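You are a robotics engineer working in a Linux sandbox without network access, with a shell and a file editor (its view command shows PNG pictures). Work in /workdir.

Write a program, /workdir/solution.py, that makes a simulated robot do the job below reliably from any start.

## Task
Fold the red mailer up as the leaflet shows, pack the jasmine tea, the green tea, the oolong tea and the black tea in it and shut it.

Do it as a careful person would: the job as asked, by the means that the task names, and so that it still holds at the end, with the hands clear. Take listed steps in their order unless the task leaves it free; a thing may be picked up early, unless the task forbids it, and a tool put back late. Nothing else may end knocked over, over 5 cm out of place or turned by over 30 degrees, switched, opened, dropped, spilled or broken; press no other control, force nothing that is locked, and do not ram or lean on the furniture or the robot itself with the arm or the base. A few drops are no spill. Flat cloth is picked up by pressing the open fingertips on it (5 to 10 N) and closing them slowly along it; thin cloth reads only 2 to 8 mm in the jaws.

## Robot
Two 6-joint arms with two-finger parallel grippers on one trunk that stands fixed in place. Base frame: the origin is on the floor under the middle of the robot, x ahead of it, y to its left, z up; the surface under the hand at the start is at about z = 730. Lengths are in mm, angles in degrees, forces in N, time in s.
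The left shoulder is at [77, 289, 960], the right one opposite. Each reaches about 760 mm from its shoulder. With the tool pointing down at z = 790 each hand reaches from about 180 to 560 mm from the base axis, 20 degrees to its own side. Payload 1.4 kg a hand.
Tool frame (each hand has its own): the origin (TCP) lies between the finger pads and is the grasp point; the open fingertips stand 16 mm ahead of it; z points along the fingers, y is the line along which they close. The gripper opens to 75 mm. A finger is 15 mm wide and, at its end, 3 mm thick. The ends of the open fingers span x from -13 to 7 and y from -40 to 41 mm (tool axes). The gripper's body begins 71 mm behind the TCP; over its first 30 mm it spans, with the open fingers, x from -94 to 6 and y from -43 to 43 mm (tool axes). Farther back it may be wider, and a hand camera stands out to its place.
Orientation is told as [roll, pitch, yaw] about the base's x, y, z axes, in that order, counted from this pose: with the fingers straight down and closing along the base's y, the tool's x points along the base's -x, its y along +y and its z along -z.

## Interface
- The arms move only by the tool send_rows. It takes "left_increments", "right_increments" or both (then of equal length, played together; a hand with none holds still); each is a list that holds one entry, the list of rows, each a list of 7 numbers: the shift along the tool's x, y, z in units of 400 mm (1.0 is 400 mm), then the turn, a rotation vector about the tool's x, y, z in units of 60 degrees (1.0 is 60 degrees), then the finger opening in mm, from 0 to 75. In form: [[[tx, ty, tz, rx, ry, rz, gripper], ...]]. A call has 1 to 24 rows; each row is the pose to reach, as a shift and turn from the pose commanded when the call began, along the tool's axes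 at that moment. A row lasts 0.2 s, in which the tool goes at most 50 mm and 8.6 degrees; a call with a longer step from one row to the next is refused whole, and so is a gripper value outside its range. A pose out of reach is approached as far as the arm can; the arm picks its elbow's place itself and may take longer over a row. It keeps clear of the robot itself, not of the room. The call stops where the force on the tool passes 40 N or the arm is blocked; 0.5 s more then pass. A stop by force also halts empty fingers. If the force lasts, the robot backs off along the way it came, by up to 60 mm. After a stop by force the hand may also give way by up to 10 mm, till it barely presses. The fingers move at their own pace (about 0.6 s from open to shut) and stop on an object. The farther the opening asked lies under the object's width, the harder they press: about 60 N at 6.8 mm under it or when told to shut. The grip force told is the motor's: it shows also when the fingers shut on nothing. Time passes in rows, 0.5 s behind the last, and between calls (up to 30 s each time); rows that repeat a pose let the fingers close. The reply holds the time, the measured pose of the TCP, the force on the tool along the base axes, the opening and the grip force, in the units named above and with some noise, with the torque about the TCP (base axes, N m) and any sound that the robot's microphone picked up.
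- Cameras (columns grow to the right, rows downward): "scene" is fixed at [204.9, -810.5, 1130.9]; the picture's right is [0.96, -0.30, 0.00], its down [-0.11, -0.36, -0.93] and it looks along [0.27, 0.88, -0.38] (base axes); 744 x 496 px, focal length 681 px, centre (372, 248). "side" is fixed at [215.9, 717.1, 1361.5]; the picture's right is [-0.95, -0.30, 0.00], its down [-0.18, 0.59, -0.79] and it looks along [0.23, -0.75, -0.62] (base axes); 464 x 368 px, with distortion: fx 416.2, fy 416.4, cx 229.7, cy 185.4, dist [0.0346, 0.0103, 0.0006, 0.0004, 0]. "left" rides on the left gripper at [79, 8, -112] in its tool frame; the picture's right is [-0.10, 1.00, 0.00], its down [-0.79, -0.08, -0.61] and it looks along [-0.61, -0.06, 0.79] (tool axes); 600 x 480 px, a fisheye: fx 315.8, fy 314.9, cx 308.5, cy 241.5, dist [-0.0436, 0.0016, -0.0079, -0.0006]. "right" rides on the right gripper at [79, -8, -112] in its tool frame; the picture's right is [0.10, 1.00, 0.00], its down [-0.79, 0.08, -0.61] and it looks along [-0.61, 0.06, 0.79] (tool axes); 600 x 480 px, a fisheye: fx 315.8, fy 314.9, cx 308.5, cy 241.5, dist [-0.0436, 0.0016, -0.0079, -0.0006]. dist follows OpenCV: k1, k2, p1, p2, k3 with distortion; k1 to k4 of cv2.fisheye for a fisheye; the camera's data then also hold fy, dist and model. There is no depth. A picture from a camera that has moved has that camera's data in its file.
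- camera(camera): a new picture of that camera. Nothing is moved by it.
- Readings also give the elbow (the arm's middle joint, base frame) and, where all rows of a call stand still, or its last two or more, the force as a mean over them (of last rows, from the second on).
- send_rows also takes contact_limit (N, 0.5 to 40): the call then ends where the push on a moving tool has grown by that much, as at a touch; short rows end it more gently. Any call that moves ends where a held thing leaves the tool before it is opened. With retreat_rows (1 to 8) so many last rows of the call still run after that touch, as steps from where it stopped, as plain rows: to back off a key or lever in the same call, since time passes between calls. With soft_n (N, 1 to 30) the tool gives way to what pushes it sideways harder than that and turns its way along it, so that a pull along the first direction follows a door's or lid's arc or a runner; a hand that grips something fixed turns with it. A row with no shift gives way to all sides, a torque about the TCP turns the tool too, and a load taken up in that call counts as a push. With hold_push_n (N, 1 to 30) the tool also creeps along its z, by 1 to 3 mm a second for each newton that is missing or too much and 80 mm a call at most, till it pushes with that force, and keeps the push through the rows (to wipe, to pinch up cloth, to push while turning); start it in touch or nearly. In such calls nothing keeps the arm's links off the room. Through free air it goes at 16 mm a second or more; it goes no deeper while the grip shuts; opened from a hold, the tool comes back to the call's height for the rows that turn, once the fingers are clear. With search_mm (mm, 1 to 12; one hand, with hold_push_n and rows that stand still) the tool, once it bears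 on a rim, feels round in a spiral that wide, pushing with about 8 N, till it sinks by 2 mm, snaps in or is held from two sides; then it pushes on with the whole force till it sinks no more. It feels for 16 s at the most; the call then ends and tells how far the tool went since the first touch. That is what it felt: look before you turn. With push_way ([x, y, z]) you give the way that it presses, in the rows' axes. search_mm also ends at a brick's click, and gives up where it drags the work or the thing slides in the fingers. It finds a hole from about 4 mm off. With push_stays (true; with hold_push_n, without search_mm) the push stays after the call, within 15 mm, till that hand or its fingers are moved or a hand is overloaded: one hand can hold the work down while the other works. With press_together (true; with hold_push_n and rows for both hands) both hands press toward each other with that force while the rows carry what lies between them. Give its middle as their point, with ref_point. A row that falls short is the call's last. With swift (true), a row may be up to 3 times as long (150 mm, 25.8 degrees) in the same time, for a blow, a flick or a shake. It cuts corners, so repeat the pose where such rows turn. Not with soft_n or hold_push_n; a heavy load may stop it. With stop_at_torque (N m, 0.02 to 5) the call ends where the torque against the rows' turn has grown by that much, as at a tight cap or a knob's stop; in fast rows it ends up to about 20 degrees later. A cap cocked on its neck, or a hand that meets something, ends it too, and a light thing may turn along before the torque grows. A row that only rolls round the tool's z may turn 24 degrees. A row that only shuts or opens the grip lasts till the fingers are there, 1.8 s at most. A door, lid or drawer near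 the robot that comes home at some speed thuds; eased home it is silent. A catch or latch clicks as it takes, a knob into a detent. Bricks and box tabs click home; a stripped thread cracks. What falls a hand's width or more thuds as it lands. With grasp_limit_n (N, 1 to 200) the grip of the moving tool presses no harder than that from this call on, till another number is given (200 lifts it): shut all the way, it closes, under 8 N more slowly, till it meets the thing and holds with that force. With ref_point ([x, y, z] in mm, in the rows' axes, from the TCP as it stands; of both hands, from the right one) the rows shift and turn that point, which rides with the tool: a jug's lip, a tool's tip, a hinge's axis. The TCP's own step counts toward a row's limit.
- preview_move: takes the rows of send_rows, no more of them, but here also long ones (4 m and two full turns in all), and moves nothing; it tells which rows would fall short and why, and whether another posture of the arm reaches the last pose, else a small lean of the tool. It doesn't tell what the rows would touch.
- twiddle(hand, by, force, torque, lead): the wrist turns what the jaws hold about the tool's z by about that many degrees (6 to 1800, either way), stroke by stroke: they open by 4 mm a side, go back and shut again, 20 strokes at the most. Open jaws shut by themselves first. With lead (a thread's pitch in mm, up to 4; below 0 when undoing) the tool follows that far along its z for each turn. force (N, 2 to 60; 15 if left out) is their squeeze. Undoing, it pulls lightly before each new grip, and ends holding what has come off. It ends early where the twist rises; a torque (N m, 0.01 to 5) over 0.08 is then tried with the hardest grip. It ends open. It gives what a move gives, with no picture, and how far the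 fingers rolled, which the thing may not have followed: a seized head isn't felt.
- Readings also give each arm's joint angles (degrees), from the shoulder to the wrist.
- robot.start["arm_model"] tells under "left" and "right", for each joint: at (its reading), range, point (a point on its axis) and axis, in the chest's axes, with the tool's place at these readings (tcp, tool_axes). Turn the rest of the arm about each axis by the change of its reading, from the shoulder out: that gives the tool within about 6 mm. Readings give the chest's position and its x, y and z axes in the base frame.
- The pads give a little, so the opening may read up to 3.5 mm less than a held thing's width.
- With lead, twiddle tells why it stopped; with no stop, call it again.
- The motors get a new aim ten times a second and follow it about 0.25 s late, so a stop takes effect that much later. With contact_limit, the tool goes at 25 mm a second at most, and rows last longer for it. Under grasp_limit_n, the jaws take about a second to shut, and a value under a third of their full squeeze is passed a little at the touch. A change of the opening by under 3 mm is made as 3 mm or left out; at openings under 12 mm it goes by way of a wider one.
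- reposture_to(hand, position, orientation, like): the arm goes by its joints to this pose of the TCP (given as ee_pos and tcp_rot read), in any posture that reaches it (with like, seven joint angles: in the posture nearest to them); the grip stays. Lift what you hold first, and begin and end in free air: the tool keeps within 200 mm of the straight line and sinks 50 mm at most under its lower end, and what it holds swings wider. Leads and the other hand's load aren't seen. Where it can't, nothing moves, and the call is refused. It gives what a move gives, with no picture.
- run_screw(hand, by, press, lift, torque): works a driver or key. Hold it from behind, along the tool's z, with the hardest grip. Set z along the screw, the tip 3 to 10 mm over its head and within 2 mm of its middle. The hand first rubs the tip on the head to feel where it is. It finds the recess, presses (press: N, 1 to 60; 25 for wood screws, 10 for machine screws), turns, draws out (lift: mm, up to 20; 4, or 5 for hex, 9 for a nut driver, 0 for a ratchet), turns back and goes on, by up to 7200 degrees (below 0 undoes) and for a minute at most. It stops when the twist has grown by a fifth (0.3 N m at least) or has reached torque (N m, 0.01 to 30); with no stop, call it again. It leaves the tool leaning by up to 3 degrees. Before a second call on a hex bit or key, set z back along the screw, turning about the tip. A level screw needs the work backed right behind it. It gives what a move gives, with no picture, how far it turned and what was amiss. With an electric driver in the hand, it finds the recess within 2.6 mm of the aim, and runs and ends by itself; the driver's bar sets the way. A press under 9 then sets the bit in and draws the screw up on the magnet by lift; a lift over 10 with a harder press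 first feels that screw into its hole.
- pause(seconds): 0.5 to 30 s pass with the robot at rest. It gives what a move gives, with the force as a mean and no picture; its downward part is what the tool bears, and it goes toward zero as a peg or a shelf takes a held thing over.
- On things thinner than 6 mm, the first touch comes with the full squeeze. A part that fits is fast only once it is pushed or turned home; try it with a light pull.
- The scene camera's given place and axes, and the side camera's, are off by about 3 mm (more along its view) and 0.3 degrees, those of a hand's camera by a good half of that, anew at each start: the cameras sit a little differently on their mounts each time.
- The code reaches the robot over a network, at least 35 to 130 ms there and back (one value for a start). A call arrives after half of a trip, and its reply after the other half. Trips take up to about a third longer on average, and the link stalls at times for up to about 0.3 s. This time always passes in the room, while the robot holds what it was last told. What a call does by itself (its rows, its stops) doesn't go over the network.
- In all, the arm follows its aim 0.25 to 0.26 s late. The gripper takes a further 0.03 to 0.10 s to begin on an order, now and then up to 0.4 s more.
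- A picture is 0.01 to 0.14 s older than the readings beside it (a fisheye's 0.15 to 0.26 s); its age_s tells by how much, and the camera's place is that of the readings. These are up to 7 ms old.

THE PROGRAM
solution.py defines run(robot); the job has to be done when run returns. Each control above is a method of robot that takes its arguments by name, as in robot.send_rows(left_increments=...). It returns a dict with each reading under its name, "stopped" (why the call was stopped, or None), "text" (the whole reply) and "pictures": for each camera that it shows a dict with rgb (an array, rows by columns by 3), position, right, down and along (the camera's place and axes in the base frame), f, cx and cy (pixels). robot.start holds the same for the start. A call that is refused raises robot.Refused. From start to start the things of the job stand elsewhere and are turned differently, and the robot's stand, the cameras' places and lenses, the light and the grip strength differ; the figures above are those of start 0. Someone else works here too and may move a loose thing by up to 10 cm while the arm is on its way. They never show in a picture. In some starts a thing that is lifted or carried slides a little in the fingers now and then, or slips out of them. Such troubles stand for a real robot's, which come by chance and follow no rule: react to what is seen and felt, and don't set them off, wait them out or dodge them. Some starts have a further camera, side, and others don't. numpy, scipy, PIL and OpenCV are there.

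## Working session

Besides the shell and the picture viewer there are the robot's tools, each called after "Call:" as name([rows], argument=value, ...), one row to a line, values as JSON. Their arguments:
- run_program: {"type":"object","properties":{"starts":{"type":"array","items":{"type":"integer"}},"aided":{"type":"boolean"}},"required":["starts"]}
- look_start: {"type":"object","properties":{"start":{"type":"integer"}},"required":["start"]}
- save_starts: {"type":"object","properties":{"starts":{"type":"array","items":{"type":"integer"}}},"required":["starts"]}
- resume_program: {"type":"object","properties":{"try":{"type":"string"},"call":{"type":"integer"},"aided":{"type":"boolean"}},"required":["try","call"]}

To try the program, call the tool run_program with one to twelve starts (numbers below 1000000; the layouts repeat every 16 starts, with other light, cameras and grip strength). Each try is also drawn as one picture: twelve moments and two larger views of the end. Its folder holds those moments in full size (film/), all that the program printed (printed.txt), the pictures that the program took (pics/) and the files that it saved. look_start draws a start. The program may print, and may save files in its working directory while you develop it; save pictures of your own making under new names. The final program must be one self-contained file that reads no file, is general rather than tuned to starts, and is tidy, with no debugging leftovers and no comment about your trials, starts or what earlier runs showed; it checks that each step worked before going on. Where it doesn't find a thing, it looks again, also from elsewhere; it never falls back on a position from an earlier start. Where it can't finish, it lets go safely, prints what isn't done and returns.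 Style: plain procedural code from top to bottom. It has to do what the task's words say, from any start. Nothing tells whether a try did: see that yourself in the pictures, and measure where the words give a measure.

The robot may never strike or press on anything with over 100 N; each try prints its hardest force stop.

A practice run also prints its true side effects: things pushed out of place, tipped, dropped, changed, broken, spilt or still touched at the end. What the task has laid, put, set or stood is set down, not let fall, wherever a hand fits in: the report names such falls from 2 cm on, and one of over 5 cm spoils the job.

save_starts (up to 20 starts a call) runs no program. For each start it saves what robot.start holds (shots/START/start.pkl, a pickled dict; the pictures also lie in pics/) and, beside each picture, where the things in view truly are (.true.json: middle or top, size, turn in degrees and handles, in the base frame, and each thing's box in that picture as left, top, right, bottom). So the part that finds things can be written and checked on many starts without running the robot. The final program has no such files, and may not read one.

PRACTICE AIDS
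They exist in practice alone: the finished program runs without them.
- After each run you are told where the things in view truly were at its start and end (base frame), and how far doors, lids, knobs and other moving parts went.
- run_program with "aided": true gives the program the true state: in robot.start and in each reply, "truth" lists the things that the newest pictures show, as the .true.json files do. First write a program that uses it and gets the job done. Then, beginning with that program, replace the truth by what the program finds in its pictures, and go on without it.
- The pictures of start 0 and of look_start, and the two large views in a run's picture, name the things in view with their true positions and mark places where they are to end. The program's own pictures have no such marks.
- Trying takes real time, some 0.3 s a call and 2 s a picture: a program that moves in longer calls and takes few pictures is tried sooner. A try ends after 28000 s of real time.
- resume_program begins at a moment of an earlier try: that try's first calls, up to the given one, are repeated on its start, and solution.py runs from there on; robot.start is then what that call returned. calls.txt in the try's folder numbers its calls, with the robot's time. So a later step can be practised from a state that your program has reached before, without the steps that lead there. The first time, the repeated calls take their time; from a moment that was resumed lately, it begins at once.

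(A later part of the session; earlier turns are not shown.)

Call:
run_program(starts=[0,3,9,10], aided=true)

```text
start 0: the program ran to its end; ended at 629 s after 427 calls; force stops 0; side effects: present right back ear is still touched; picture: runs/102_start0/film.png
truly, at the start (base frame, mm): red mailer middle [413.0, -2.0, 731.0], turned -88.0 degrees; jasmine tea middle [325.0, 313.0, 740.0], turned -120.0 degrees; red mailer inside top [417.0, -2.0, 732.0], turned -88.0 degrees; green tea middle [300.0, -216.0, 740.0], turned 145.0 degrees; oolong tea middle [523.0, 220.0, 740.0], turned 164.0 degrees; black tea middle [454.0, -304.0, 740.0], turned 18.0 degrees; red mailer right inner wall middle [420.0, -187.0, 731.0], turned to 0.0 degrees (shut 90.0, open 0.0); red mailer right front ear middle [333.0, -119.0, 731.0], turned to -0.0 degrees (shut 90.0, open 0.0); red mailer right wall top middle [419.0, -155.0, 731.0], turned to 0.0 degrees (shut 90.0, open 0.0); red mailer right outer wall middle [418.0, -123.0, 731.0], turned to -0.0 degrees (shut 90.0, open 0.0); red mailer left front ear middle [325.0, 109.0, 731.0], turned to -0.0 degrees (shut 90.0, open 0.0); red mailer left outer wall middle [408.0, 119.0, 731.0], turned to -0.0 degrees (shut 90.0, open 0.0); red mailer front wall middle [328.0, -5.0, 731.0], turned to 0.0 degrees (shut 90.0, open 0.0); red mailer left wall top middle [407.0, 151.0, 731.0], turned to 0.0 degrees (shut 90.0, open 0.0); red mailer left inner wall middle [406.0, 183.0, 731.0], turned to 0.0 degrees (shut 90.0, open 0.0); red mailer right back ear middle [501.0, -113.0, 731.0], turned to 0.0 degrees (shut 90.0, open 0.0)
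truly, at the end (base frame, mm): red mailer middle [402.0, 26.0, 731.0], turned -100.0 degrees; jasmine tea middle [342.0, 340.0, 740.0], turned -82.0 degrees; red mailer inside top [406.0, 26.0, 733.0], turned -100.0 degrees; green tea middle [332.0, -270.0, 740.0], turned 91.0 degrees; oolong tea middle [535.0, 373.0, 740.0], turned -81.0 degrees; black tea middle [454.0, -304.0, 740.0], turned 18.0 degrees; red mailer right back ear middle [418.0, -81.0, 758.0], turned to 57.1 degrees (shut 90.0, open 0.0); red mailer left lid wing middle [464.0, 120.0, 846.0], turned to 14.0 degrees (shut 90.0, open 0.0); red mailer right outer wall middle [381.0, -93.0, 731.0], turned to 0.0 degrees (shut 90.0, open 0.0); red mailer right front ear middle [349.0, -55.0, 764.0], turned to 90.5 degrees (shut 90.0, open 0.0); red mailer right wall top middle [375.0, -125.0, 731.0], turned to 0.1 degrees (shut 90.0, open 0.0); red mailer right inner wall middle [372.0, -141.0, 756.0], turned to 61.2 degrees (shut 90.0, open 0.0); red mailer left back ear middle [472.0, 130.0, 759.0], turned to 7.7 degrees (shut 90.0, open 0.0); red mailer left front ear middle [380.0, 121.0, 764.0], turned to 89.0 degrees (shut 90.0, open 0.0); red mailer right lid wing middle [433.0, -85.0, 846.0], turned to 1.1 degrees (shut 90.0, open 0.0); red mailer left outer wall middle [423.0, 146.0, 732.0], turned to 0.4 degrees (shut 90.0, open 0.0)
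truly, parts that move: red mailer right inner wall turns from 90 (shut) to 0 (open) degrees: 0 at the start, 0 to 121.3 on the way, 61.2 at the end; red mailer right front ear turns from 90 (shut) to 0 (open) degrees: -0 at the start, -70.8 to 168.1 on the way, 90.5 at the end; red mailer right wall top turns from 90 (shut) to 0 (open) degrees: 0 at the start, -0.9 to 12.7 on the way, 0.1 at the end; red mailer right outer wall turns from 90 (shut) to 0 (open) degrees: -0 at the start, -3.3 to 10.9 on the way, 0 at the end; red mailer left front ear turns from 90 (shut) to 0 (open) degrees: -0 at the start, -70.8 to 172 on the way, 89 at the end; red mailer left outer wall turns from 90 (shut) to 0 (open) degrees: -0 at the start, -9.2 to 4.2 on the way, 0.4 at the end; red mailer front wall turns from 90 (shut) to 0 (open) degrees: 0 at the start, 0 to 165 on the way, 91.5 at the end; red mailer left wall top turns from 90 (shut) to 0 (open) degrees: 0 at the start, -0.8 to 13.1 on the way, 0.7 at the end
o=7 lfe=92 lo=4 lt=7 li=80 rbe=65 rw=1
  sv 381 off [-2.  2.] 0.1 moved 9 3 q 0.62 n 211 lo 32/1 li 49/64 front 90/92? back 79/82?
(160, 59) l [ 31.5 159.7  55.7] g 48.7 0.0 F [2.5, 1.3, -4.2]  T 402 27 -9 1 ri=61 rfe=90 ro=2 lt=1 li=64 rbe=62 lbe=9 rw=1
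(130, 68) l [ 35.1 133.5  66.6] g 49.0 0.3 F [3.6, 2.6, -5.5]  T 403 28 -9 1 ri=61 rfe=90 ro=1 lo=3 lt=5 li=93 rbe=62 lbe=9 rw=1
(103, 68) l [ 37.5 105.1  71.4] g 48.7 0.0 F [1.6, 1.3, -4.8]  T 403 28 -9 1 ri=61 rfe=90 ro=1 lfe=92 lo=3 li=120 rbe=62 lbe=6 lw=14
(74, 62) l [35.3 74.4 63.7] g 51.8 0.0 F [-3.4, 2.1, 3.6]  T 403 27 -9 1 ri=61 rfe=90 lfe=92 li=120 rbe=61 lbe=6 lw=14
swung r [  26.7 -110.5   32.6] g 1.7 33.2 F [0.0, -0.8, 10.2]  T 402 27 -10 1 ri=61 rfe=90 lfe=92 li=115 rbe=57 lbe=2 lw=14 rw=1
(73, 50) l [32.  71.1 49.7] g 45.9 0.0 F [-1.6, 0.1, -4.9]  T 402 27 -10 1 ri=61 rfe=90 lfe=92 rbe=57 lbe=8 lw=14 rw=1
(74, 42) l [33.4 72.  41.1] g 38.9 0.1 F [0.1, 0.3, -4.2]  T 402 27 -10 1 ri=61 rfe=90 lfe=92 rbe=57 lbe=8 lw=14 rw=1
(76.5, 36) l [31.2 78.6 32.6] g 31.9 0.1 F [-2.8, 2.0, 2.4]  T 402 27 -10 1 ri=61 rfe=90 lfe=92 rbe=57 lbe=8 rw=1
(84.5, 31) l [32.3 84.6 30.3] g 15.1 0.1 F [-3.5, 4.1, 3.5]  T 402 27 -10 1 ri=61 rfe=90 lfe=92 rbe=57 lbe=8 rw=1
31 l [-51.7  91.3  53.4] g 15.4 1.7 F [3.1, -0.4, 21.6]  T 402 26 -10  ri=61 rfe=90 lfe=87 li=66 rbe=57 lbe=8
34 l [-51.5  91.9  52.9] g 15.4 2.0 F [1.9, -1.5, 24.3]  T 402 26 -10  ri=61 rfe=90 lfe=87 li=66 rbe=57 lbe=8
37 l [-53.2  92.9  50.1] g 15.4 2.1 F [3.3, -1.6, 24.4]  T 402 26 -10  ri=61 rfe=90 lfe=86 li=66 rbe=57 lbe=8
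40 l [-53.5  92.8  49.6] g 15.4 2.6 F [3.6, -1.2, 27.5]  T 402 26 -10  ri=61 rfe=90 lfe=87 li=66 rbe=57 lbe=8
40 l [-54.3  92.3  49.2] g 15.4 2.5 F [3.8, -0.7, 30.7]  T 402 26 -10  ri=61 rfe=90 lfe=87 li=66 rbe=57 lbe=8
40 l [-54.1  93.4  49.2] g 15.4 2.9 F [3.3, -1.8, 31.4]  T 402 26 -10  ri=61 rfe=90 lfe=86 li=66 rbe=57 lbe=8
40 l [-54.1  93.5  49.4] g 15.4 2.3 F [4.0, -1.9, 30.7]  T 402 26 -10  ri=61 rfe=90 lfe=86 li=66 rbe=57 lbe=8
40 l [-54.1  93.3  49.5] g 15.4 2.8 F [3.6, -1.4, 30.2]  T 402 26 -10  ri=61 rfe=90 lfe=86 li=66 rbe=57 lbe=8
40 l [-54.   93.1  49.3] g 15.4 2.4 F [3.7, -1.6, 30.0]  T 402 26 -10  ri=61 rfe=90 lfe=86 li=66 rbe=57 lbe=8
  sv 424 off [-1. -2.] 0.3 moved 5 1 q 0.63 n 235 front 80/92? back 90/82?





















ERR the left wall has not clicked home [('run', 6), ('steps', 88), ('<module>', 1), ('left_wall', 1500), ('latch', 1478)]
end T 402 26 -10  ri=61 rfe=90 lfe=89 rbe=57 lbe=8 lw=14 rw=1

start 3: the program ran to its end; ended at 3 s after 6 calls; force stops 0; side effects: none; picture: runs/102_start3/film.png
truly, at the start (base frame, mm): red mailer middle [396.0, 21.0, 731.0], turned -90.0 degrees; jasmine tea middle [573.0, 353.0, 740.0], turned -98.0 degrees; red mailer inside top [400.0, 21.0, 732.0], turned -90.0 degrees; green tea middle [296.0, -237.0, 740.0], turned -1.0 degrees; oolong tea middle [545.0, 238.0, 740.0], turned -115.0 degrees; black tea middle [443.0, -276.0, 740.0], turned -45.0 degrees; red mailer left outer wall middle [396.0, 142.0, 731.0], turned to -0.0 degrees (shut 90.0, open 0.0); red mailer right inner wall middle [397.0, -164.0, 731.0], turned to 0.0 degrees (shut 90.0, open 0.0); red mailer left wall top middle [396.0, 174.0, 731.0], turned to 0.0 degrees (shut 90.0, open 0.0);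 red mailer right wall top middle [397.0, -133.0, 731.0], turned to 0.0 degrees (shut 90.0, open 0.0); red mailer left front ear middle [312.0, 135.0, 731.0], turned to -0.0 degrees (shut 90.0, open 0.0); red mailer right outer wall middle [397.0, -101.0, 731.0], turned to -0.0 degrees (shut 90.0, open 0.0); red mailer left inner wall middle [396.0, 206.0, 731.0], turned to 0.0 degrees (shut 90.0, open 0.0); red mailer right front ear middle [313.0, -93.0, 731.0], turned to -0.0 degrees (shut 90.0, open 0.0); red mailer left back ear middle [480.0, 135.0, 731.0], turned to 0.0 degrees (shut 90.0, open 0.0); red mailer right back ear middle [481.0, -93.0, 731.0], turned to 0.0 degrees (shut 90.0, open 0.0)
truly, at the end (base frame, mm): red mailer middle [396.0, 21.0, 731.0], turned -90.0 degrees; jasmine tea middle [573.0, 353.0, 740.0], turned -98.0 degrees; red mailer inside top [400.0, 21.0, 732.0], turned -90.0 degrees; green tea middle [296.0, -237.0, 740.0], turned -1.0 degrees; oolong tea middle [545.0, 238.0, 740.0], turned -115.0 degrees; black tea middle [443.0, -276.0, 740.0], turned -45.0 degrees; red mailer left outer wall middle [396.0, 142.0, 731.0], turned to -0.0 degrees (shut 90.0, open 0.0); red mailer right inner wall middle [397.0, -164.0, 731.0], turned to 0.0 degrees (shut 90.0, open 0.0); red mailer left wall top middle [396.0, 174.0, 731.0], turned to 0.0 degrees (shut 90.0, open 0.0); red mailer right wall top middle [397.0, -133.0, 731.0], turned to 0.0 degrees (shut 90.0, open 0.0); red mailer left front ear middle [312.0, 135.0, 731.0], turned to -0.0 degrees (shut 90.0, open 0.0); red mailer right outer wall middle [397.0, -101.0, 731.0], turned to -0.0 degrees (shut 90.0, open 0.0); red mailer left inner wall middle [396.0, 206.0, 731.0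], turned to 0.0 degrees (shut 90.0, open 0.0); red mailer right front ear middle [313.0, -93.0, 731.0], turned to -0.0 degrees (shut 90.0, open 0.0); red mailer left back ear middle [480.0, 135.0, 731.0], turned to 0.0 degrees (shut 90.0, open 0.0); red mailer right back ear middle [481.0, -93.0, 731.0], turned to 0.0 degrees (shut 90.0, open 0.0)
truly, parts that move: red mailer left outer wall turns from 90 (shut) to 0 (open) degrees: -0 at the start, -0 to -0 on the way, -0 at the end; red mailer right inner wall turns from 90 (shut) to 0 (open) degrees: 0 at the start, 0 to 0 on the way, 0 at the end; red mailer left wall top turns from 90 (shut) to 0 (open) degrees: 0 at the start, 0 to 0 on the way, 0 at the end; red mailer right wall top turns from 90 (shut) to 0 (open) degrees: 0 at the start, 0 to 0 on the way, 0 at the end; red mailer left front ear turns from 90 (shut) to 0 (open) degrees: -0 at the start, -0 to -0 on the way, -0 at the end; red mailer right outer wall turns from 90 (shut) to 0 (open) degrees: -0 at the start, -0 to -0 on the way, -0 at the end; red mailer left inner wall turns from 90 (shut) to 0 (open) degrees: 0 at the start, 0 to 0 on the way, 0 at the end; red mailer right front ear turns from 90 (shut) to 0 (open) degrees: -0 at the start, -0 to -0 on the way, -0 at the end
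## find_and_calibrate() call 2 t 1.6





















ERR send_rows was refused: 75.1 is not a number from 0 to 75 [('run', 6), ('steps', 88), ('<module>', 1), ('find_and_calibrate', 1078), ('park', 875), ('travel', 548), ('follow', 480), ('play', 473), ('send', 413), ('call', 17), ('call', 359)]
end T 396 21 0

start 9: the program ran to its end; ended at 971 s after 651 calls; force stops 0; side effects: none; picture: runs/102_start9/film.png
truly, at the start (base frame, mm): red mailer middle [412.0, -80.0, 731.0], turned -87.0 degrees; jasmine tea middle [514.0, 211.0, 740.0], turned 100.0 degrees; red mailer inside top [416.0, -80.0, 732.0], turned -87.0 degrees; green tea middle [384.0, -367.0, 740.0], turned -18.0 degrees; oolong tea middle [308.0, 197.0, 740.0], turned -148.0 degrees; black tea middle [532.0, -325.0, 740.0], turned 164.0 degrees; red mailer left front ear middle [322.0, 30.0, 731.0], turned to -0.0 degrees (shut 90.0, open 0.0); red mailer left inner wall middle [402.0, 105.0, 731.0], turned to 0.0 degrees (shut 90.0, open 0.0); red mailer left wall top middle [404.0, 74.0, 731.0], turned to 0.0 degrees (shut 90.0, open 0.0); red mailer right front ear middle [334.0, -198.0, 731.0], turned to -0.0 degrees (shut 90.0, open 0.0); red mailer left outer wall middle [406.0, 42.0, 731.0], turned to -0.0 degrees (shut 90.0, open 0.0); red mailer front wall middle [327.0, -84.0, 731.0], turned to 0.0 degrees (shut 90.0, open 0.0); red mailer right outer wall middle [418.0, -201.0, 731.0], turned to -0.0 degrees (shut 90.0, open 0.0); red mailer right wall top middle [420.0, -233.0, 731.0], turned to 0.0 degrees (shut 90.0, open 0.0); red mailer right inner wall middle [422.0, -265.0, 731.0], turned to 0.0 degrees (shut 90.0, open 0.0); red mailer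 left back ear middle [490.0, 38.0, 731.0], turned to 0.0 degrees (shut 90.0, open 0.0)
truly, at the end (base frame, mm): red mailer middle [401.0, 0.0, 731.0], turned -96.0 degrees; jasmine tea middle [423.0, 36.0, 742.0], turned 85.0 degrees; red mailer inside top [404.0, 0.0, 732.0], turned -96.0 degrees; green tea middle [399.0, -32.0, 742.0], turned -93.0 degrees; oolong tea middle [406.0, 35.0, 762.0], turned -96.0 degrees; black tea middle [401.0, -33.0, 762.0], turned 87.0 degrees; red mailer lid middle [401.0, 0.0, 788.0], turned to 91.0 degrees (shut 90.0, open 0.0); red mailer front wall middle [344.0, 7.0, 760.0], turned to 89.1 degrees (shut 90.0, open 0.0); red mailer tuck flap middle [347.0, 6.0, 759.0], turned to 88.7 degrees (shut 90.0, open 0.0); red mailer left wall top middle [410.0, 89.0, 790.0], turned to 93.3 degrees (shut 90.0, open 0.0); red mailer right wall top middle [391.0, -89.0, 790.0], turned to 79.6 degrees (shut 90.0, open 0.0); red mailer left lid wing middle [409.0, 81.0, 766.0], turned to 93.6 degrees (shut 90.0, open 0.0); red mailer left front ear middle [379.0, 93.0, 759.0], turned to 89.5 degrees (shut 90.0, open 0.0); red mailer right lid wing middle [391.0, -82.0, 766.0], turned to 89.0 degrees (shut 90.0, open 0.0); red mailer left inner wall middle [410.0, 86.0, 761.0], turned to 86.0 degrees (shut 90.0, open 0.0); red mailer right inner wall middle [391.0, -85.0, 762.0], turned to 99.6 degrees (shut 90.0, open 0.0)
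truly, parts that move: red mailer left front ear turns from 90 (shut) to 0 (open) degrees: -0 at the start, -73.8 to 166.9 on the way, 89.5 at the end; red mailer left inner wall turns from 90 (shut) to 0 (open) degrees: 0 at the start, 0 to 138.4 on the way, 86 at the end; red mailer left wall top turns from 90 (shut) to 0 (open) degrees: 0 at the start, -1.4 to 95.8 on the way, 93.3 at the end; red mailer right front ear turns from 90 (shut) to 0 (open) degrees: -0 at the start, -73.8 to 165.4 on the way, 89.5 at the end; red mailer left outer wall turns from 90 (shut) to 0 (open) degrees: -0 at the start, -3.4 to 90.5 on the way, 89.5 at the end; red mailer front wall turns from 90 (shut) to 0 (open) degrees: 0 at the start, 0 to 164.8 on the way, 89.1 at the end; red mailer right outer wall turns from 90 (shut) to 0 (open) degrees: -0 at the start, -3.6 to 90.5 on the way, 89.6 at the end; red mailer right wall top turns from 90 (shut) to 0 (open) degrees: 0 at the start, -2.1 to 85.1 on the way, 79.6 at the end
 3. -5.] -0.1 moved 5 1 q 0.82 n 523 lid 4/-0 rw 7/1 lw 13/11
took r [ 53.6 -73.2 103.1] g 1.8 54.3 F [-0.1, 0.2, 1.1]  T 403 0 -7  li=86 lt=93 lo=90 front=90 ro=90 rt=80 ri=100 back=91 lw=11
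over l [ 51.3  46.3 103.7] g 0.0 0.0 F [-3.4, 2.0, -4.6]  T 407 3 -10  lfe=90 li=86 lt=93 lo=90 ro=90 rt=80 ri=100 back=91 lw=172 rw=-3
  sv 592 off [ 1. -4.] -0.4 moved 3 2 q 0.85 n 501 lw 93/94 lid 4/1
CHECKPOINT c592 call 592
## fold_tuck() call 592 t 869.5
over l [ 33.1 -42.4 128.4] g 0.0 0.1 F [-2.9, 0.6, -3.9]  T 401 1 -7  lt=93 front=90 ro=90 rt=80 ri=100 back=91 lw=94 tuck=159
  sv 607 off [-0. -3.] 0.3 moved 6 3 q 0.93 n 527 tuck 85/86 lid 5/1
CHECKPOINT c607 call 607
## fold_last() call 607 t 890.3
took l [-54.7  45.1  39.4] g 2.2 33.7 F [-2.7, 0.0, -0.5]  T 399 1 -6  lfe=90 li=86 lt=93 lo=90 front=90 ro=90 rt=80 ri=100 lid=1
over r [ 51.9 -45.  104.9] g 0.0 42.1 F [-0.5, -3.0, -4.7]  T 399 1 -7  lfe=90 li=86 lt=93 lo=90 front=90 rt=80 ri=100 lid=-6 rw=161 tuck=86
  sv 632 off [ 1. -3.] 0.7 moved 1 0 q 0.92 n 631 rw 86/86 lid -0/-2?
CHECKPOINT c635 call 635
## shut(L) call 635 t 934.2
rammed l [ 28.7  -1.8 140.7] g 54.2 0.5 F [-9.0, 8.0, -0.8]  T 399 1 -7  li=86 lt=93 ro=90 rt=80 ri=100 back=90 lw=94 rw=86 tuck=132
pinched l [ 46.5   0.  144.5] g 32.9 0.9 F [7.1, -7.2, 1.5]  T 400 2 -6  li=86 lt=93 front=90 rt=80 ri=100 back=90 lw=94 lid=3 rw=86 tuck=138
carried [ 21.8  -0.  139.4] l [ 22.3   1.  134.5] g 27.4 1.6 F [6.3, -5.7, 0.9]  T 400 2 -6  li=86 lt=93 front=90 rt=80 ri=100 back=91 lw=94 lid=16 rw=86 tuck=140
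carried [ -1.8   0.  121.5] l [ -0.6   2.1 122.3] g 26.6 1.6 F [3.1, -4.5, 1.9]  T 396 3 -6  li=86 lt=93 front=90 rt=80 ri=100 back=91 lw=94 lid=31 rw=86 tuck=138
carried [-17.5  -0.   96.6] l [-21.5   2.6  94.8] g 26.6 1.7 F [-0.4, -0.4, 5.9]  T 396 3 -6  lt=93 rfe=90 front=90 rt=80 ri=100 back=91 lw=94 lid=55 rw=88 tuck=136
carried [-22.8  -0.   75.7] l [-27.4   3.   71.5] g 26.6 1.3 F [-0.6, -0.8, 4.7]  T 399 2 -7  lfe=90 lt=93 rfe=90 front=90 rt=80 ri=100 lw=94 lid=73 rw=89 tuck=134
opened l [-34.2  -1.7  73.8] g 49.0 0.4 F [-3.5, 5.6, 2.3]  T 401 0 -6  lfe=90 lt=93 rfe=90 front=90 rt=80 ri=100 lw=94 lid=76 rw=89 tuck=101
pressed l [-14.4  -1.7  56. ] g 49.0 0.4 F [2.3, -1.5, 11.8]  T 401 0 -6  lfe=90 lt=93 rfe=90 front=89 rt=80 ri=100 lw=94 lid=91 rw=89 tuck=92
free l [-44.3   3.9 119.5] g 49.0 0.1 F [0.6, -0.4, -3.0]  T 401 0 -6  lfe=90 li=86 lt=93 rfe=90 front=89 rt=80 lw=94 lid=91 rw=89 tuck=89
CHECKPOINT c651 call 651

start 10: the program ran to its end; ended at 623 s after 431 calls; force stops 0; side effects: present right back ear is still touched; picture: runs/102_start10/film.png
truly, at the start (base frame, mm): red mailer middle [429.0, -10.0, 731.0], turned -104.0 degrees; jasmine tea middle [498.0, 382.0, 740.0], turned -92.0 degrees; red mailer inside top [433.0, -11.0, 732.0], turned -104.0 degrees; green tea middle [570.0, -277.0, 740.0], turned -25.0 degrees; oolong tea middle [486.0, 298.0, 740.0], turned -105.0 degrees; black tea middle [475.0, -250.0, 740.0], turned 130.0 degrees; red mailer left front ear middle [376.0, 121.0, 731.0], turned to -0.0 degrees (shut 90.0, open 0.0); red mailer left inner wall middle [475.0, 169.0, 731.0], turned to 0.0 degrees (shut 90.0, open 0.0); red mailer left wall top middle [467.0, 139.0, 731.0], turned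 to 0.0 degrees (shut 90.0, open 0.0); red mailer left outer wall middle [459.0, 108.0, 731.0], turned to -0.0 degrees (shut 90.0, open 0.0); red mailer front wall middle [347.0, 11.0, 731.0], turned to 0.0 degrees (shut 90.0, open 0.0); red mailer right front ear middle [320.0, -100.0, 731.0], turned to -0.0 degrees (shut 90.0, open 0.0); red mailer left back ear middle [539.0, 79.0, 731.0], turned to 0.0 degrees (shut 90.0, open 0.0); red mailer right outer wall middle [399.0, -128.0, 731.0], turned to -0.0 degrees (shut 90.0, open 0.0); red mailer right wall top middle [391.0, -159.0, 731.0], turned to 0.0 degrees (shut 90.0, open 0.0); red mailer right inner wall middle [384.0, -190.0, 731.0], turned to 0.0 degrees (shut 90.0, open 0.0)
truly, at the end (base frame, mm): red mailer middle [400.0, 23.0, 732.0], turned -105.0 degrees; jasmine tea middle [498.0, 382.0, 740.0], turned -92.0 degrees; green tea middle [570.0, -277.0, 740.0], turned -25.0 degrees; oolong tea middle [397.0, 342.0, 740.0], turned -82.0 degrees; black tea middle [471.0, -272.0, 740.0], turned 89.0 degrees; red mailer left wall top middle [424.0, 110.0, 792.0], turned to 59.3 degrees (shut 90.0, open 0.0); red mailer right back ear middle [406.0, -86.0, 759.0], turned to 55.6 degrees (shut 90.0, open 0.0); red mailer left inner wall middle [418.0, 88.0, 774.0], turned to 75.2 degrees (shut 90.0, open 0.0); red mailer right outer wall middle [367.0, -94.0, 731.0], turned to 0.8 degrees (shut 90.0, open 0.0); red mailer left outer wall middle [425.0, 112.0, 762.0], turned to 88.5 degrees (shut 90.0, open 0.0); red mailer left lid wing middle [477.0, 109.0, 847.0], turned to 7.9 degrees (shut 90.0, open 0.0); red mailer right front ear middle [346.0, -55.0, 758.0], turned to 89.9 degrees (shut 90.0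, open 0.0); red mailer right wall top middle [359.0, -125.0, 732.0], turned to 0.3 degrees (shut 90.0, open 0.0); red mailer right inner wall middle [354.0, -142.0, 756.0], turned to 58.2 degrees (shut 90.0, open 0.0); red mailer left front ear middle [394.0, 117.0, 759.0], turned to 89.5 degrees (shut 90.0, open 0.0); red mailer right lid wing middle [424.0, -92.0, 846.0], turned to 0.2 degrees (shut 90.0, open 0.0)
truly, parts that move: red mailer left front ear turns from 90 (shut) to 0 (open) degrees: -0 at the start, -75.3 to 165.1 on the way, 89.5 at the end; red mailer left inner wall turns from 90 (shut) to 0 (open) degrees: 0 at the start, 0 to 139.2 on the way, 75.2 at the end; red mailer left wall top turns from 90 (shut) to 0 (open) degrees: 0 at the start, -1.3 to 72 on the way, 59.3 at the end; red mailer left outer wall turns from 90 (shut) to 0 (open) degrees: -0 at the start, -7.5 to 90.6 on the way, 88.5 at the end; red mailer front wall turns from 90 (shut) to 0 (open) degrees: 0 at the start, 0 to 165 on the way, 92 at the end; red mailer right front ear turns from 90 (shut) to 0 (open) degrees: -0 at the start, -75.3 to 167.5 on the way, 89.9 at the end; red mailer left back ear turns from 90 (shut) to 0 (open) degrees: 0 at the start, -1.1 to 161.6 on the way, 89.5 at the end; red mailer right outer wall turns from 90 (shut) to 0 (open) degrees: -0 at the start, -1.6 to 4.3 on the way, 0.8 at the end
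F [-5.5, 3.7, 5.9]  T 405 20 -17 1 lfe=90 li=139 lt=18 lo=90 rfe=90 lbe=90 ro=1 ri=58 rbe=55
  ! 380 stopped in row 4 (left hand): the held thing left the tool; the commanded pose is now the measured one
31 l [-46.5  84.5  58.1] g 14.7 0.6 F [5.9, -3.7, 18.0]  T 404 19 -16  lfe=90 li=117 lt=57 lo=90 rfe=90 lbe=90 ri=58 rbe=56
  ! 385 stopped in row 5 (left hand): the held thing left the tool; the commanded pose is now the measured one
34 l [-51.7  84.3  55.1] g 14.7 0.7 F [-0.6, -3.9, 25.6]  T 401 20 -15  lfe=90 li=105 lt=72 lo=90 rfe=90 lbe=90 ri=58 rbe=56
  ! 390 stopped in row 5 (left hand): the held thing left the tool; the commanded pose is now the measured one
37 l [-56.7  86.2  52.6] g 14.7 1.0 F [-2.2, -3.1, 28.8]  T 399 22 -15  lfe=90 li=105 lt=72 lo=90 rfe=90 lbe=90 ri=58 rbe=57
  ! 395 stopped in row 6 (left hand): the held thing left the tool; the commanded pose is now the measured one
37 l [-55.4  86.1  52.1] g 14.7 1.1 F [1.0, -3.3, 29.5]  T 400 22 -15  lfe=90 li=105 lt=72 lo=90 rfe=90 lbe=90 ri=58 rbe=56
  ! 400 stopped in row 6 (left hand): the held thing left the tool; the commanded pose is now the measured one
37 l [-55.5  86.3  52.4] g 14.7 0.8 F [-0.1, -4.2, 29.5]  T 400 22 -15  lfe=90 li=106 lt=72 lo=90 rfe=90 lbe=90 ri=58 rbe=56
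  ! 405 stopped in row 7 (left hand): the held thing left the tool; the commanded pose is now the measured one
37 l [-56.2  87.   52.4] g 14.7 0.3 F [-2.5, -3.6, 32.5]  T 399 23 -15  lfe=90 li=106 lt=72 lo=90 rfe=90 lbe=90 ri=58 rbe=56
  ! 410 stopped in row 7 (left hand): the held thing left the tool; the commanded pose is now the measured one
37 l [-53.   86.8  52.1] g 14.7 1.1 F [-0.9, -4.0, 31.8]  T 401 22 -16  lfe=90 li=106 lt=72 lo=90 rfe=90 lbe=90 ri=58 rbe=55
  ! 415 stopped in row 8 (left hand): the held thing left the tool; the commanded pose is now the measured one
37 l [-55.3  87.   52.4] g 14.7 0.8 F [-0.3, -3.8, 32.4]  T 400 22 -15  lfe=90 li=106 lt=72 lo=90 rfe=90 lbe=90 ri=58 rbe=56
  ! 420 stopped in row 7 (left hand): the held thing left the tool; the commanded pose is now the measured one
37 l [-54.6  86.8  52.2] g 14.7 0.4 F [-1.4, -4.8, 32.5]  T 400 22 -16  lfe=90 li=106 lt=72 lo=90 rfe=90 lbe=90 ri=58 rbe=56
  sv 428 off [5. 2.] -0.2 moved 4 1 q 0.79 n 351 front 90/92? back 89/82?





















ERR the left wall has not clicked home [('run', 6), ('steps', 88), ('<module>', 1), ('left_wall', 1500), ('latch', 1478)]
end T 400 23 -15  lfe=90 li=75 lt=59 lo=88 rfe=90 ri=58 rbe=56 lw=8
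```

```bash
cd /workdir && ls && wc -l src/*.py && cat build.py && cat solution.py && cat src/a_math.py src/b_model.py
```

```text
__pycache__
build.py
core.py
dev.py
dry.py
exp.py
geo.py
kin0.py
lib0.py
lib1.py
old
pics
runs
shots
solution.py
src
start0
steps.py
tmp
vis0.py
   92 src/a_math.py
   91 src/b_model.py
  392 src/c_arm.py
  281 src/d_see.py
  214 src/e_job.py
  528 src/f_steps.py
 1598 total
import glob
src=''.join(open(f).read() for f in sorted(glob.glob('/workdir/src/[a-z]_*.py')))
open('/workdir/core.py','w').write(src)
import sys; sys.path.insert(0,'/workdir')
from exp import *
ALL='find_and_calibrate(); find_teas(TEA_TINT); make_room(); curl_side(s.first); curl_side(OTHER[s.first]); raise_back(); raise_front(); fold_ears(); left_wall(); right_wall(); pack(); fold_flaps(); fold_tuck(); fold_last(); shut(L)'.split('; ')
@guarded
def run(robot):
    try: steps(robot,ALL)
    finally: print('\n'*20)
import re
from itertools import product
from types import SimpleNamespace

import cv2
import numpy as np
from scipy.optimize import least_squares
from scipy.spatial.transform import Rotation

L, R = 'left', 'right'
HANDS = (L, R)
SIDE = {L: 1, R: -1}
OTHER = {L: R, R: L}
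X, Y, Z = np.eye(3)
DOWN = np.diag([-1., 1, -1])
TIP, THROAT = (2, 0, 16), (13, 0, -72)
inv, norm = np.linalg.inv, np.linalg.norm
s = SimpleNamespace()


class Trouble(Exception):
    """A move could not be made as planned."""


# ---------------------------------------------------------------- poses

def rotm(axis, angle):
    K = np.array([[0, -axis[2], axis[1]], [axis[2], 0, -axis[0]], [-axis[1], axis[0], 0]])
    return np.eye(3) + np.sin(angle) * K + (1 - np.cos(angle)) * K @ K


def turn(axis, degrees):
    return rotm(axis, np.radians(degrees))


def rotvec(M):
    v = np.array([M[2, 1] - M[1, 2], M[0, 2] - M[2, 0], M[1, 0] - M[0, 1]]) / 2
    n = norm(v)
    return v if n < 1e-9 else v / n * np.arctan2(n, (np.trace(M[:3, :3]) - 1) / 2)


def unrotvec(v):
    n = norm(v)
    return rotm(v / n, n) if n > 1e-12 else np.eye(3)


def rigid(p, rot=np.eye(3)):
    M = np.eye(4)
    M[:3, :3], M[:3, 3] = rot, p
    return M


def twist(x):
    return rigid(x[:3], unrotvec(x[3:]))


def square(rot):
    U, _, V = np.linalg.svd(rot)
    return U @ V


def apply(M, points):
    return np.asarray(points, float) @ M[:3, :3].T + M[:3, 3]


def between(A, B, t):
    return rigid(A[:3, 3] + (B[:3, 3] - A[:3, 3]) * t, A[:3, :3] @ unrotvec(rotvec(A[:3, :3].T @ B[:3, :3]) * t))


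def apart(A, B):
    return norm(A[:3, 3] - B[:3, 3]), np.degrees(norm(rotvec(A[:3, :3].T @ B[:3, :3])))


def on_table(x, y, heading):
    return rigid([x, y, s.table], turn(Z, heading))


def heading(M):
    return np.degrees(np.arctan2(M[1, 0], M[0, 0]))


def wrap(degrees, period=360):
    return (degrees + period / 2) % period - period / 2


def cos(degrees):
    return np.cos(np.radians(degrees))


def sin(degrees):
    return np.sin(np.radians(degrees))


# ---------------------------------------------------------------- the mailer
# Its frame has the origin under the middle of the floor, x toward the lid and z up.
# A panel is (parent, point of its crease, direction away from the crease, outline when flat).

def mailer_panels():
    def whole(half):
        return half + [(u, -v) for u, v in half[::-1]]

    panels = {
        'floor': (None, None, None, whole([(-56, 92), (56, 92)])),
        'front': ('floor', (-56, 0), (-1, 0), whole([(-56, 90), (-114.5, 90), (-114.5, 10), (-111.5, 7), (-104.5, 2)])),
        'back': ('floor', (56, 0), (1, 0), whole([(56, 90), (114.7, 90)])),
        'lid': ('back', (114.7, 0), (1, 0), whole([(114.7, 83.3), (224, 83.3)])),
        'tuck': ('lid', (224, 0), (1, 0), whole([(224, 78.5), (258, 78.5), (265, 77), (272, 72.5), (276, 66), (277.5, 58)]))}
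    ear = [(59, 89), (112.5, 89), (111, 116), (97, 141.3), (62, 141.3), (59, 138)]
    wing = [(118.5, 82), (120, 93), (125, 103), (135, 114), (148, 123.5), (163, 132.5), (202.5, 132.5), (218.5, 84), (218.5, 82)]
    for side, g in SIDE.items():
        for name, parent, crease, outline in (
                ('front ear', 'front', 89, [(-u, v) for u, v in ear]),
                ('back ear', 'back', 89, ear),
                ('outer', 'floor', 92, [(-57, 92), (57, 92), (57, 150.5), (-57, 150.5)]),
                ('top', side + ' outer', 150.5, [(-55, 150.5), (55, 150.5), (55, 156.3), (-55, 156.3)]),
                ('inner', side + ' top', 156.3, [(-53.5, 156.3), (53.5, 156.3), (50.7, 213.3), (-50.7, 213.3)]),
                ('wing', 'lid', 82, wing)):
            panels[f'{side} {name}'] = (parent, (0, g * crease), (0, g), [(u, g * v) for u, v in outline])
    return panels


def flat_maps():
    """Maps of the flat blank, a pixel to the mm: which panel lies there, and how far each panel is."""
    label = np.full((900, 900), 255, np.uint8)
    far = []
    for k, panel in enumerate(PANELS.values()):
        mask = np.zeros((900, 900), np.uint8)
        cv2.fillPoly(mask, [np.int32((np.array(panel[3])[:, ::-1] + 450) * 16)], 1, shift=4)
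        label[mask > 0] = k
        far.append(cv2.distanceTransform(1 - mask, cv2.DIST_L2, 5))
    return label, np.array(far)


def rim_points():
    """Points round every panel: panel number, place, outward normal, and whether the card is cut there."""
    out = []
    for k, panel in enumerate(PANELS.values()):
        A = np.array(panel[3], float)
        B = np.roll(A, -1, 0)
        sense = np.sign((A[:, 0] * B[:, 1] - A[:, 1] * B[:, 0]).sum())
        for a, b in zip(A, B):
            count = int(norm(b - a) / 5)
            n = np.array([b[1] - a[1], a[0] - b[0]]) * sense / norm(b - a)
            for t in (np.arange(count) + .5) / max(count, 1):
                p = a + (b - a) * t
                out.append([k, *p, 1, *n, 0, LABEL[tuple(np.int32(p + n * 1.4 + 450.5))] in (255, k)])
    out = np.array(out)
    return out[:, 0].astype(int), out[:, 1:4], out[:, 4:7], out[:, 7] > 0


PANELS = mailer_panels()
NAMES = list(PANELS)
LABEL, FAR = flat_maps()
RIM_PANEL, RIM_POINT, RIM_NORMAL, RIM_CUT = rim_points()
CREASE = dict(front=1.8, tuck=1.7, ear=.52, wing=1.05)  # N mm to the degree
TEA = np.array([46., 70, 20])
# Colours as tint() gives them, counted from the table's: mean and spread.
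TABLE_TINT = (0, 0, -.1), (.04, .055, .25)
TEA_TINT = {'jasmine tea': ((-.1, .14, .35), (.05, .07, .25)), 'green tea': ((-.5, -.22, -.2), (.18, .22, .7)),
            'oolong tea': ((-.46, .62, -.4), (.18, .2, .7)), 'black tea': ((.04, -.05, -1.3), (.2, .22, .3))}


def folded(angles):
    """For each panel the transform from the flat blank to where these crease angles put it."""
    out = {}
    for name, (parent, p, d, _) in PANELS.items():
        out[name] = out[parent] if parent else np.eye(4)
        if parent and angles.get(name):
            rot, p = turn([d[1], -d[0], 0], angles[name]), np.array([*p, 1.])
            out[name] = out[parent] @ rigid(p - rot @ p, rot)
    return np.array(list(out.values()))


def carried(name, angles):
    return folded(angles)[NAMES.index(name)]


def card_distance(points, folds):
    """Distance from each point (mailer frame) to each panel."""
    q = (points[None] - folds[:, None, :3, 3]) @ folds[:, :3, :3]
    i = np.clip(q[..., :2] + 450.5, 0, 899).astype(int)
    return np.hypot(FAR[np.arange(len(folds))[:, None], i[..., 0], i[..., 1]], q[..., 2] - 1) - 1
```

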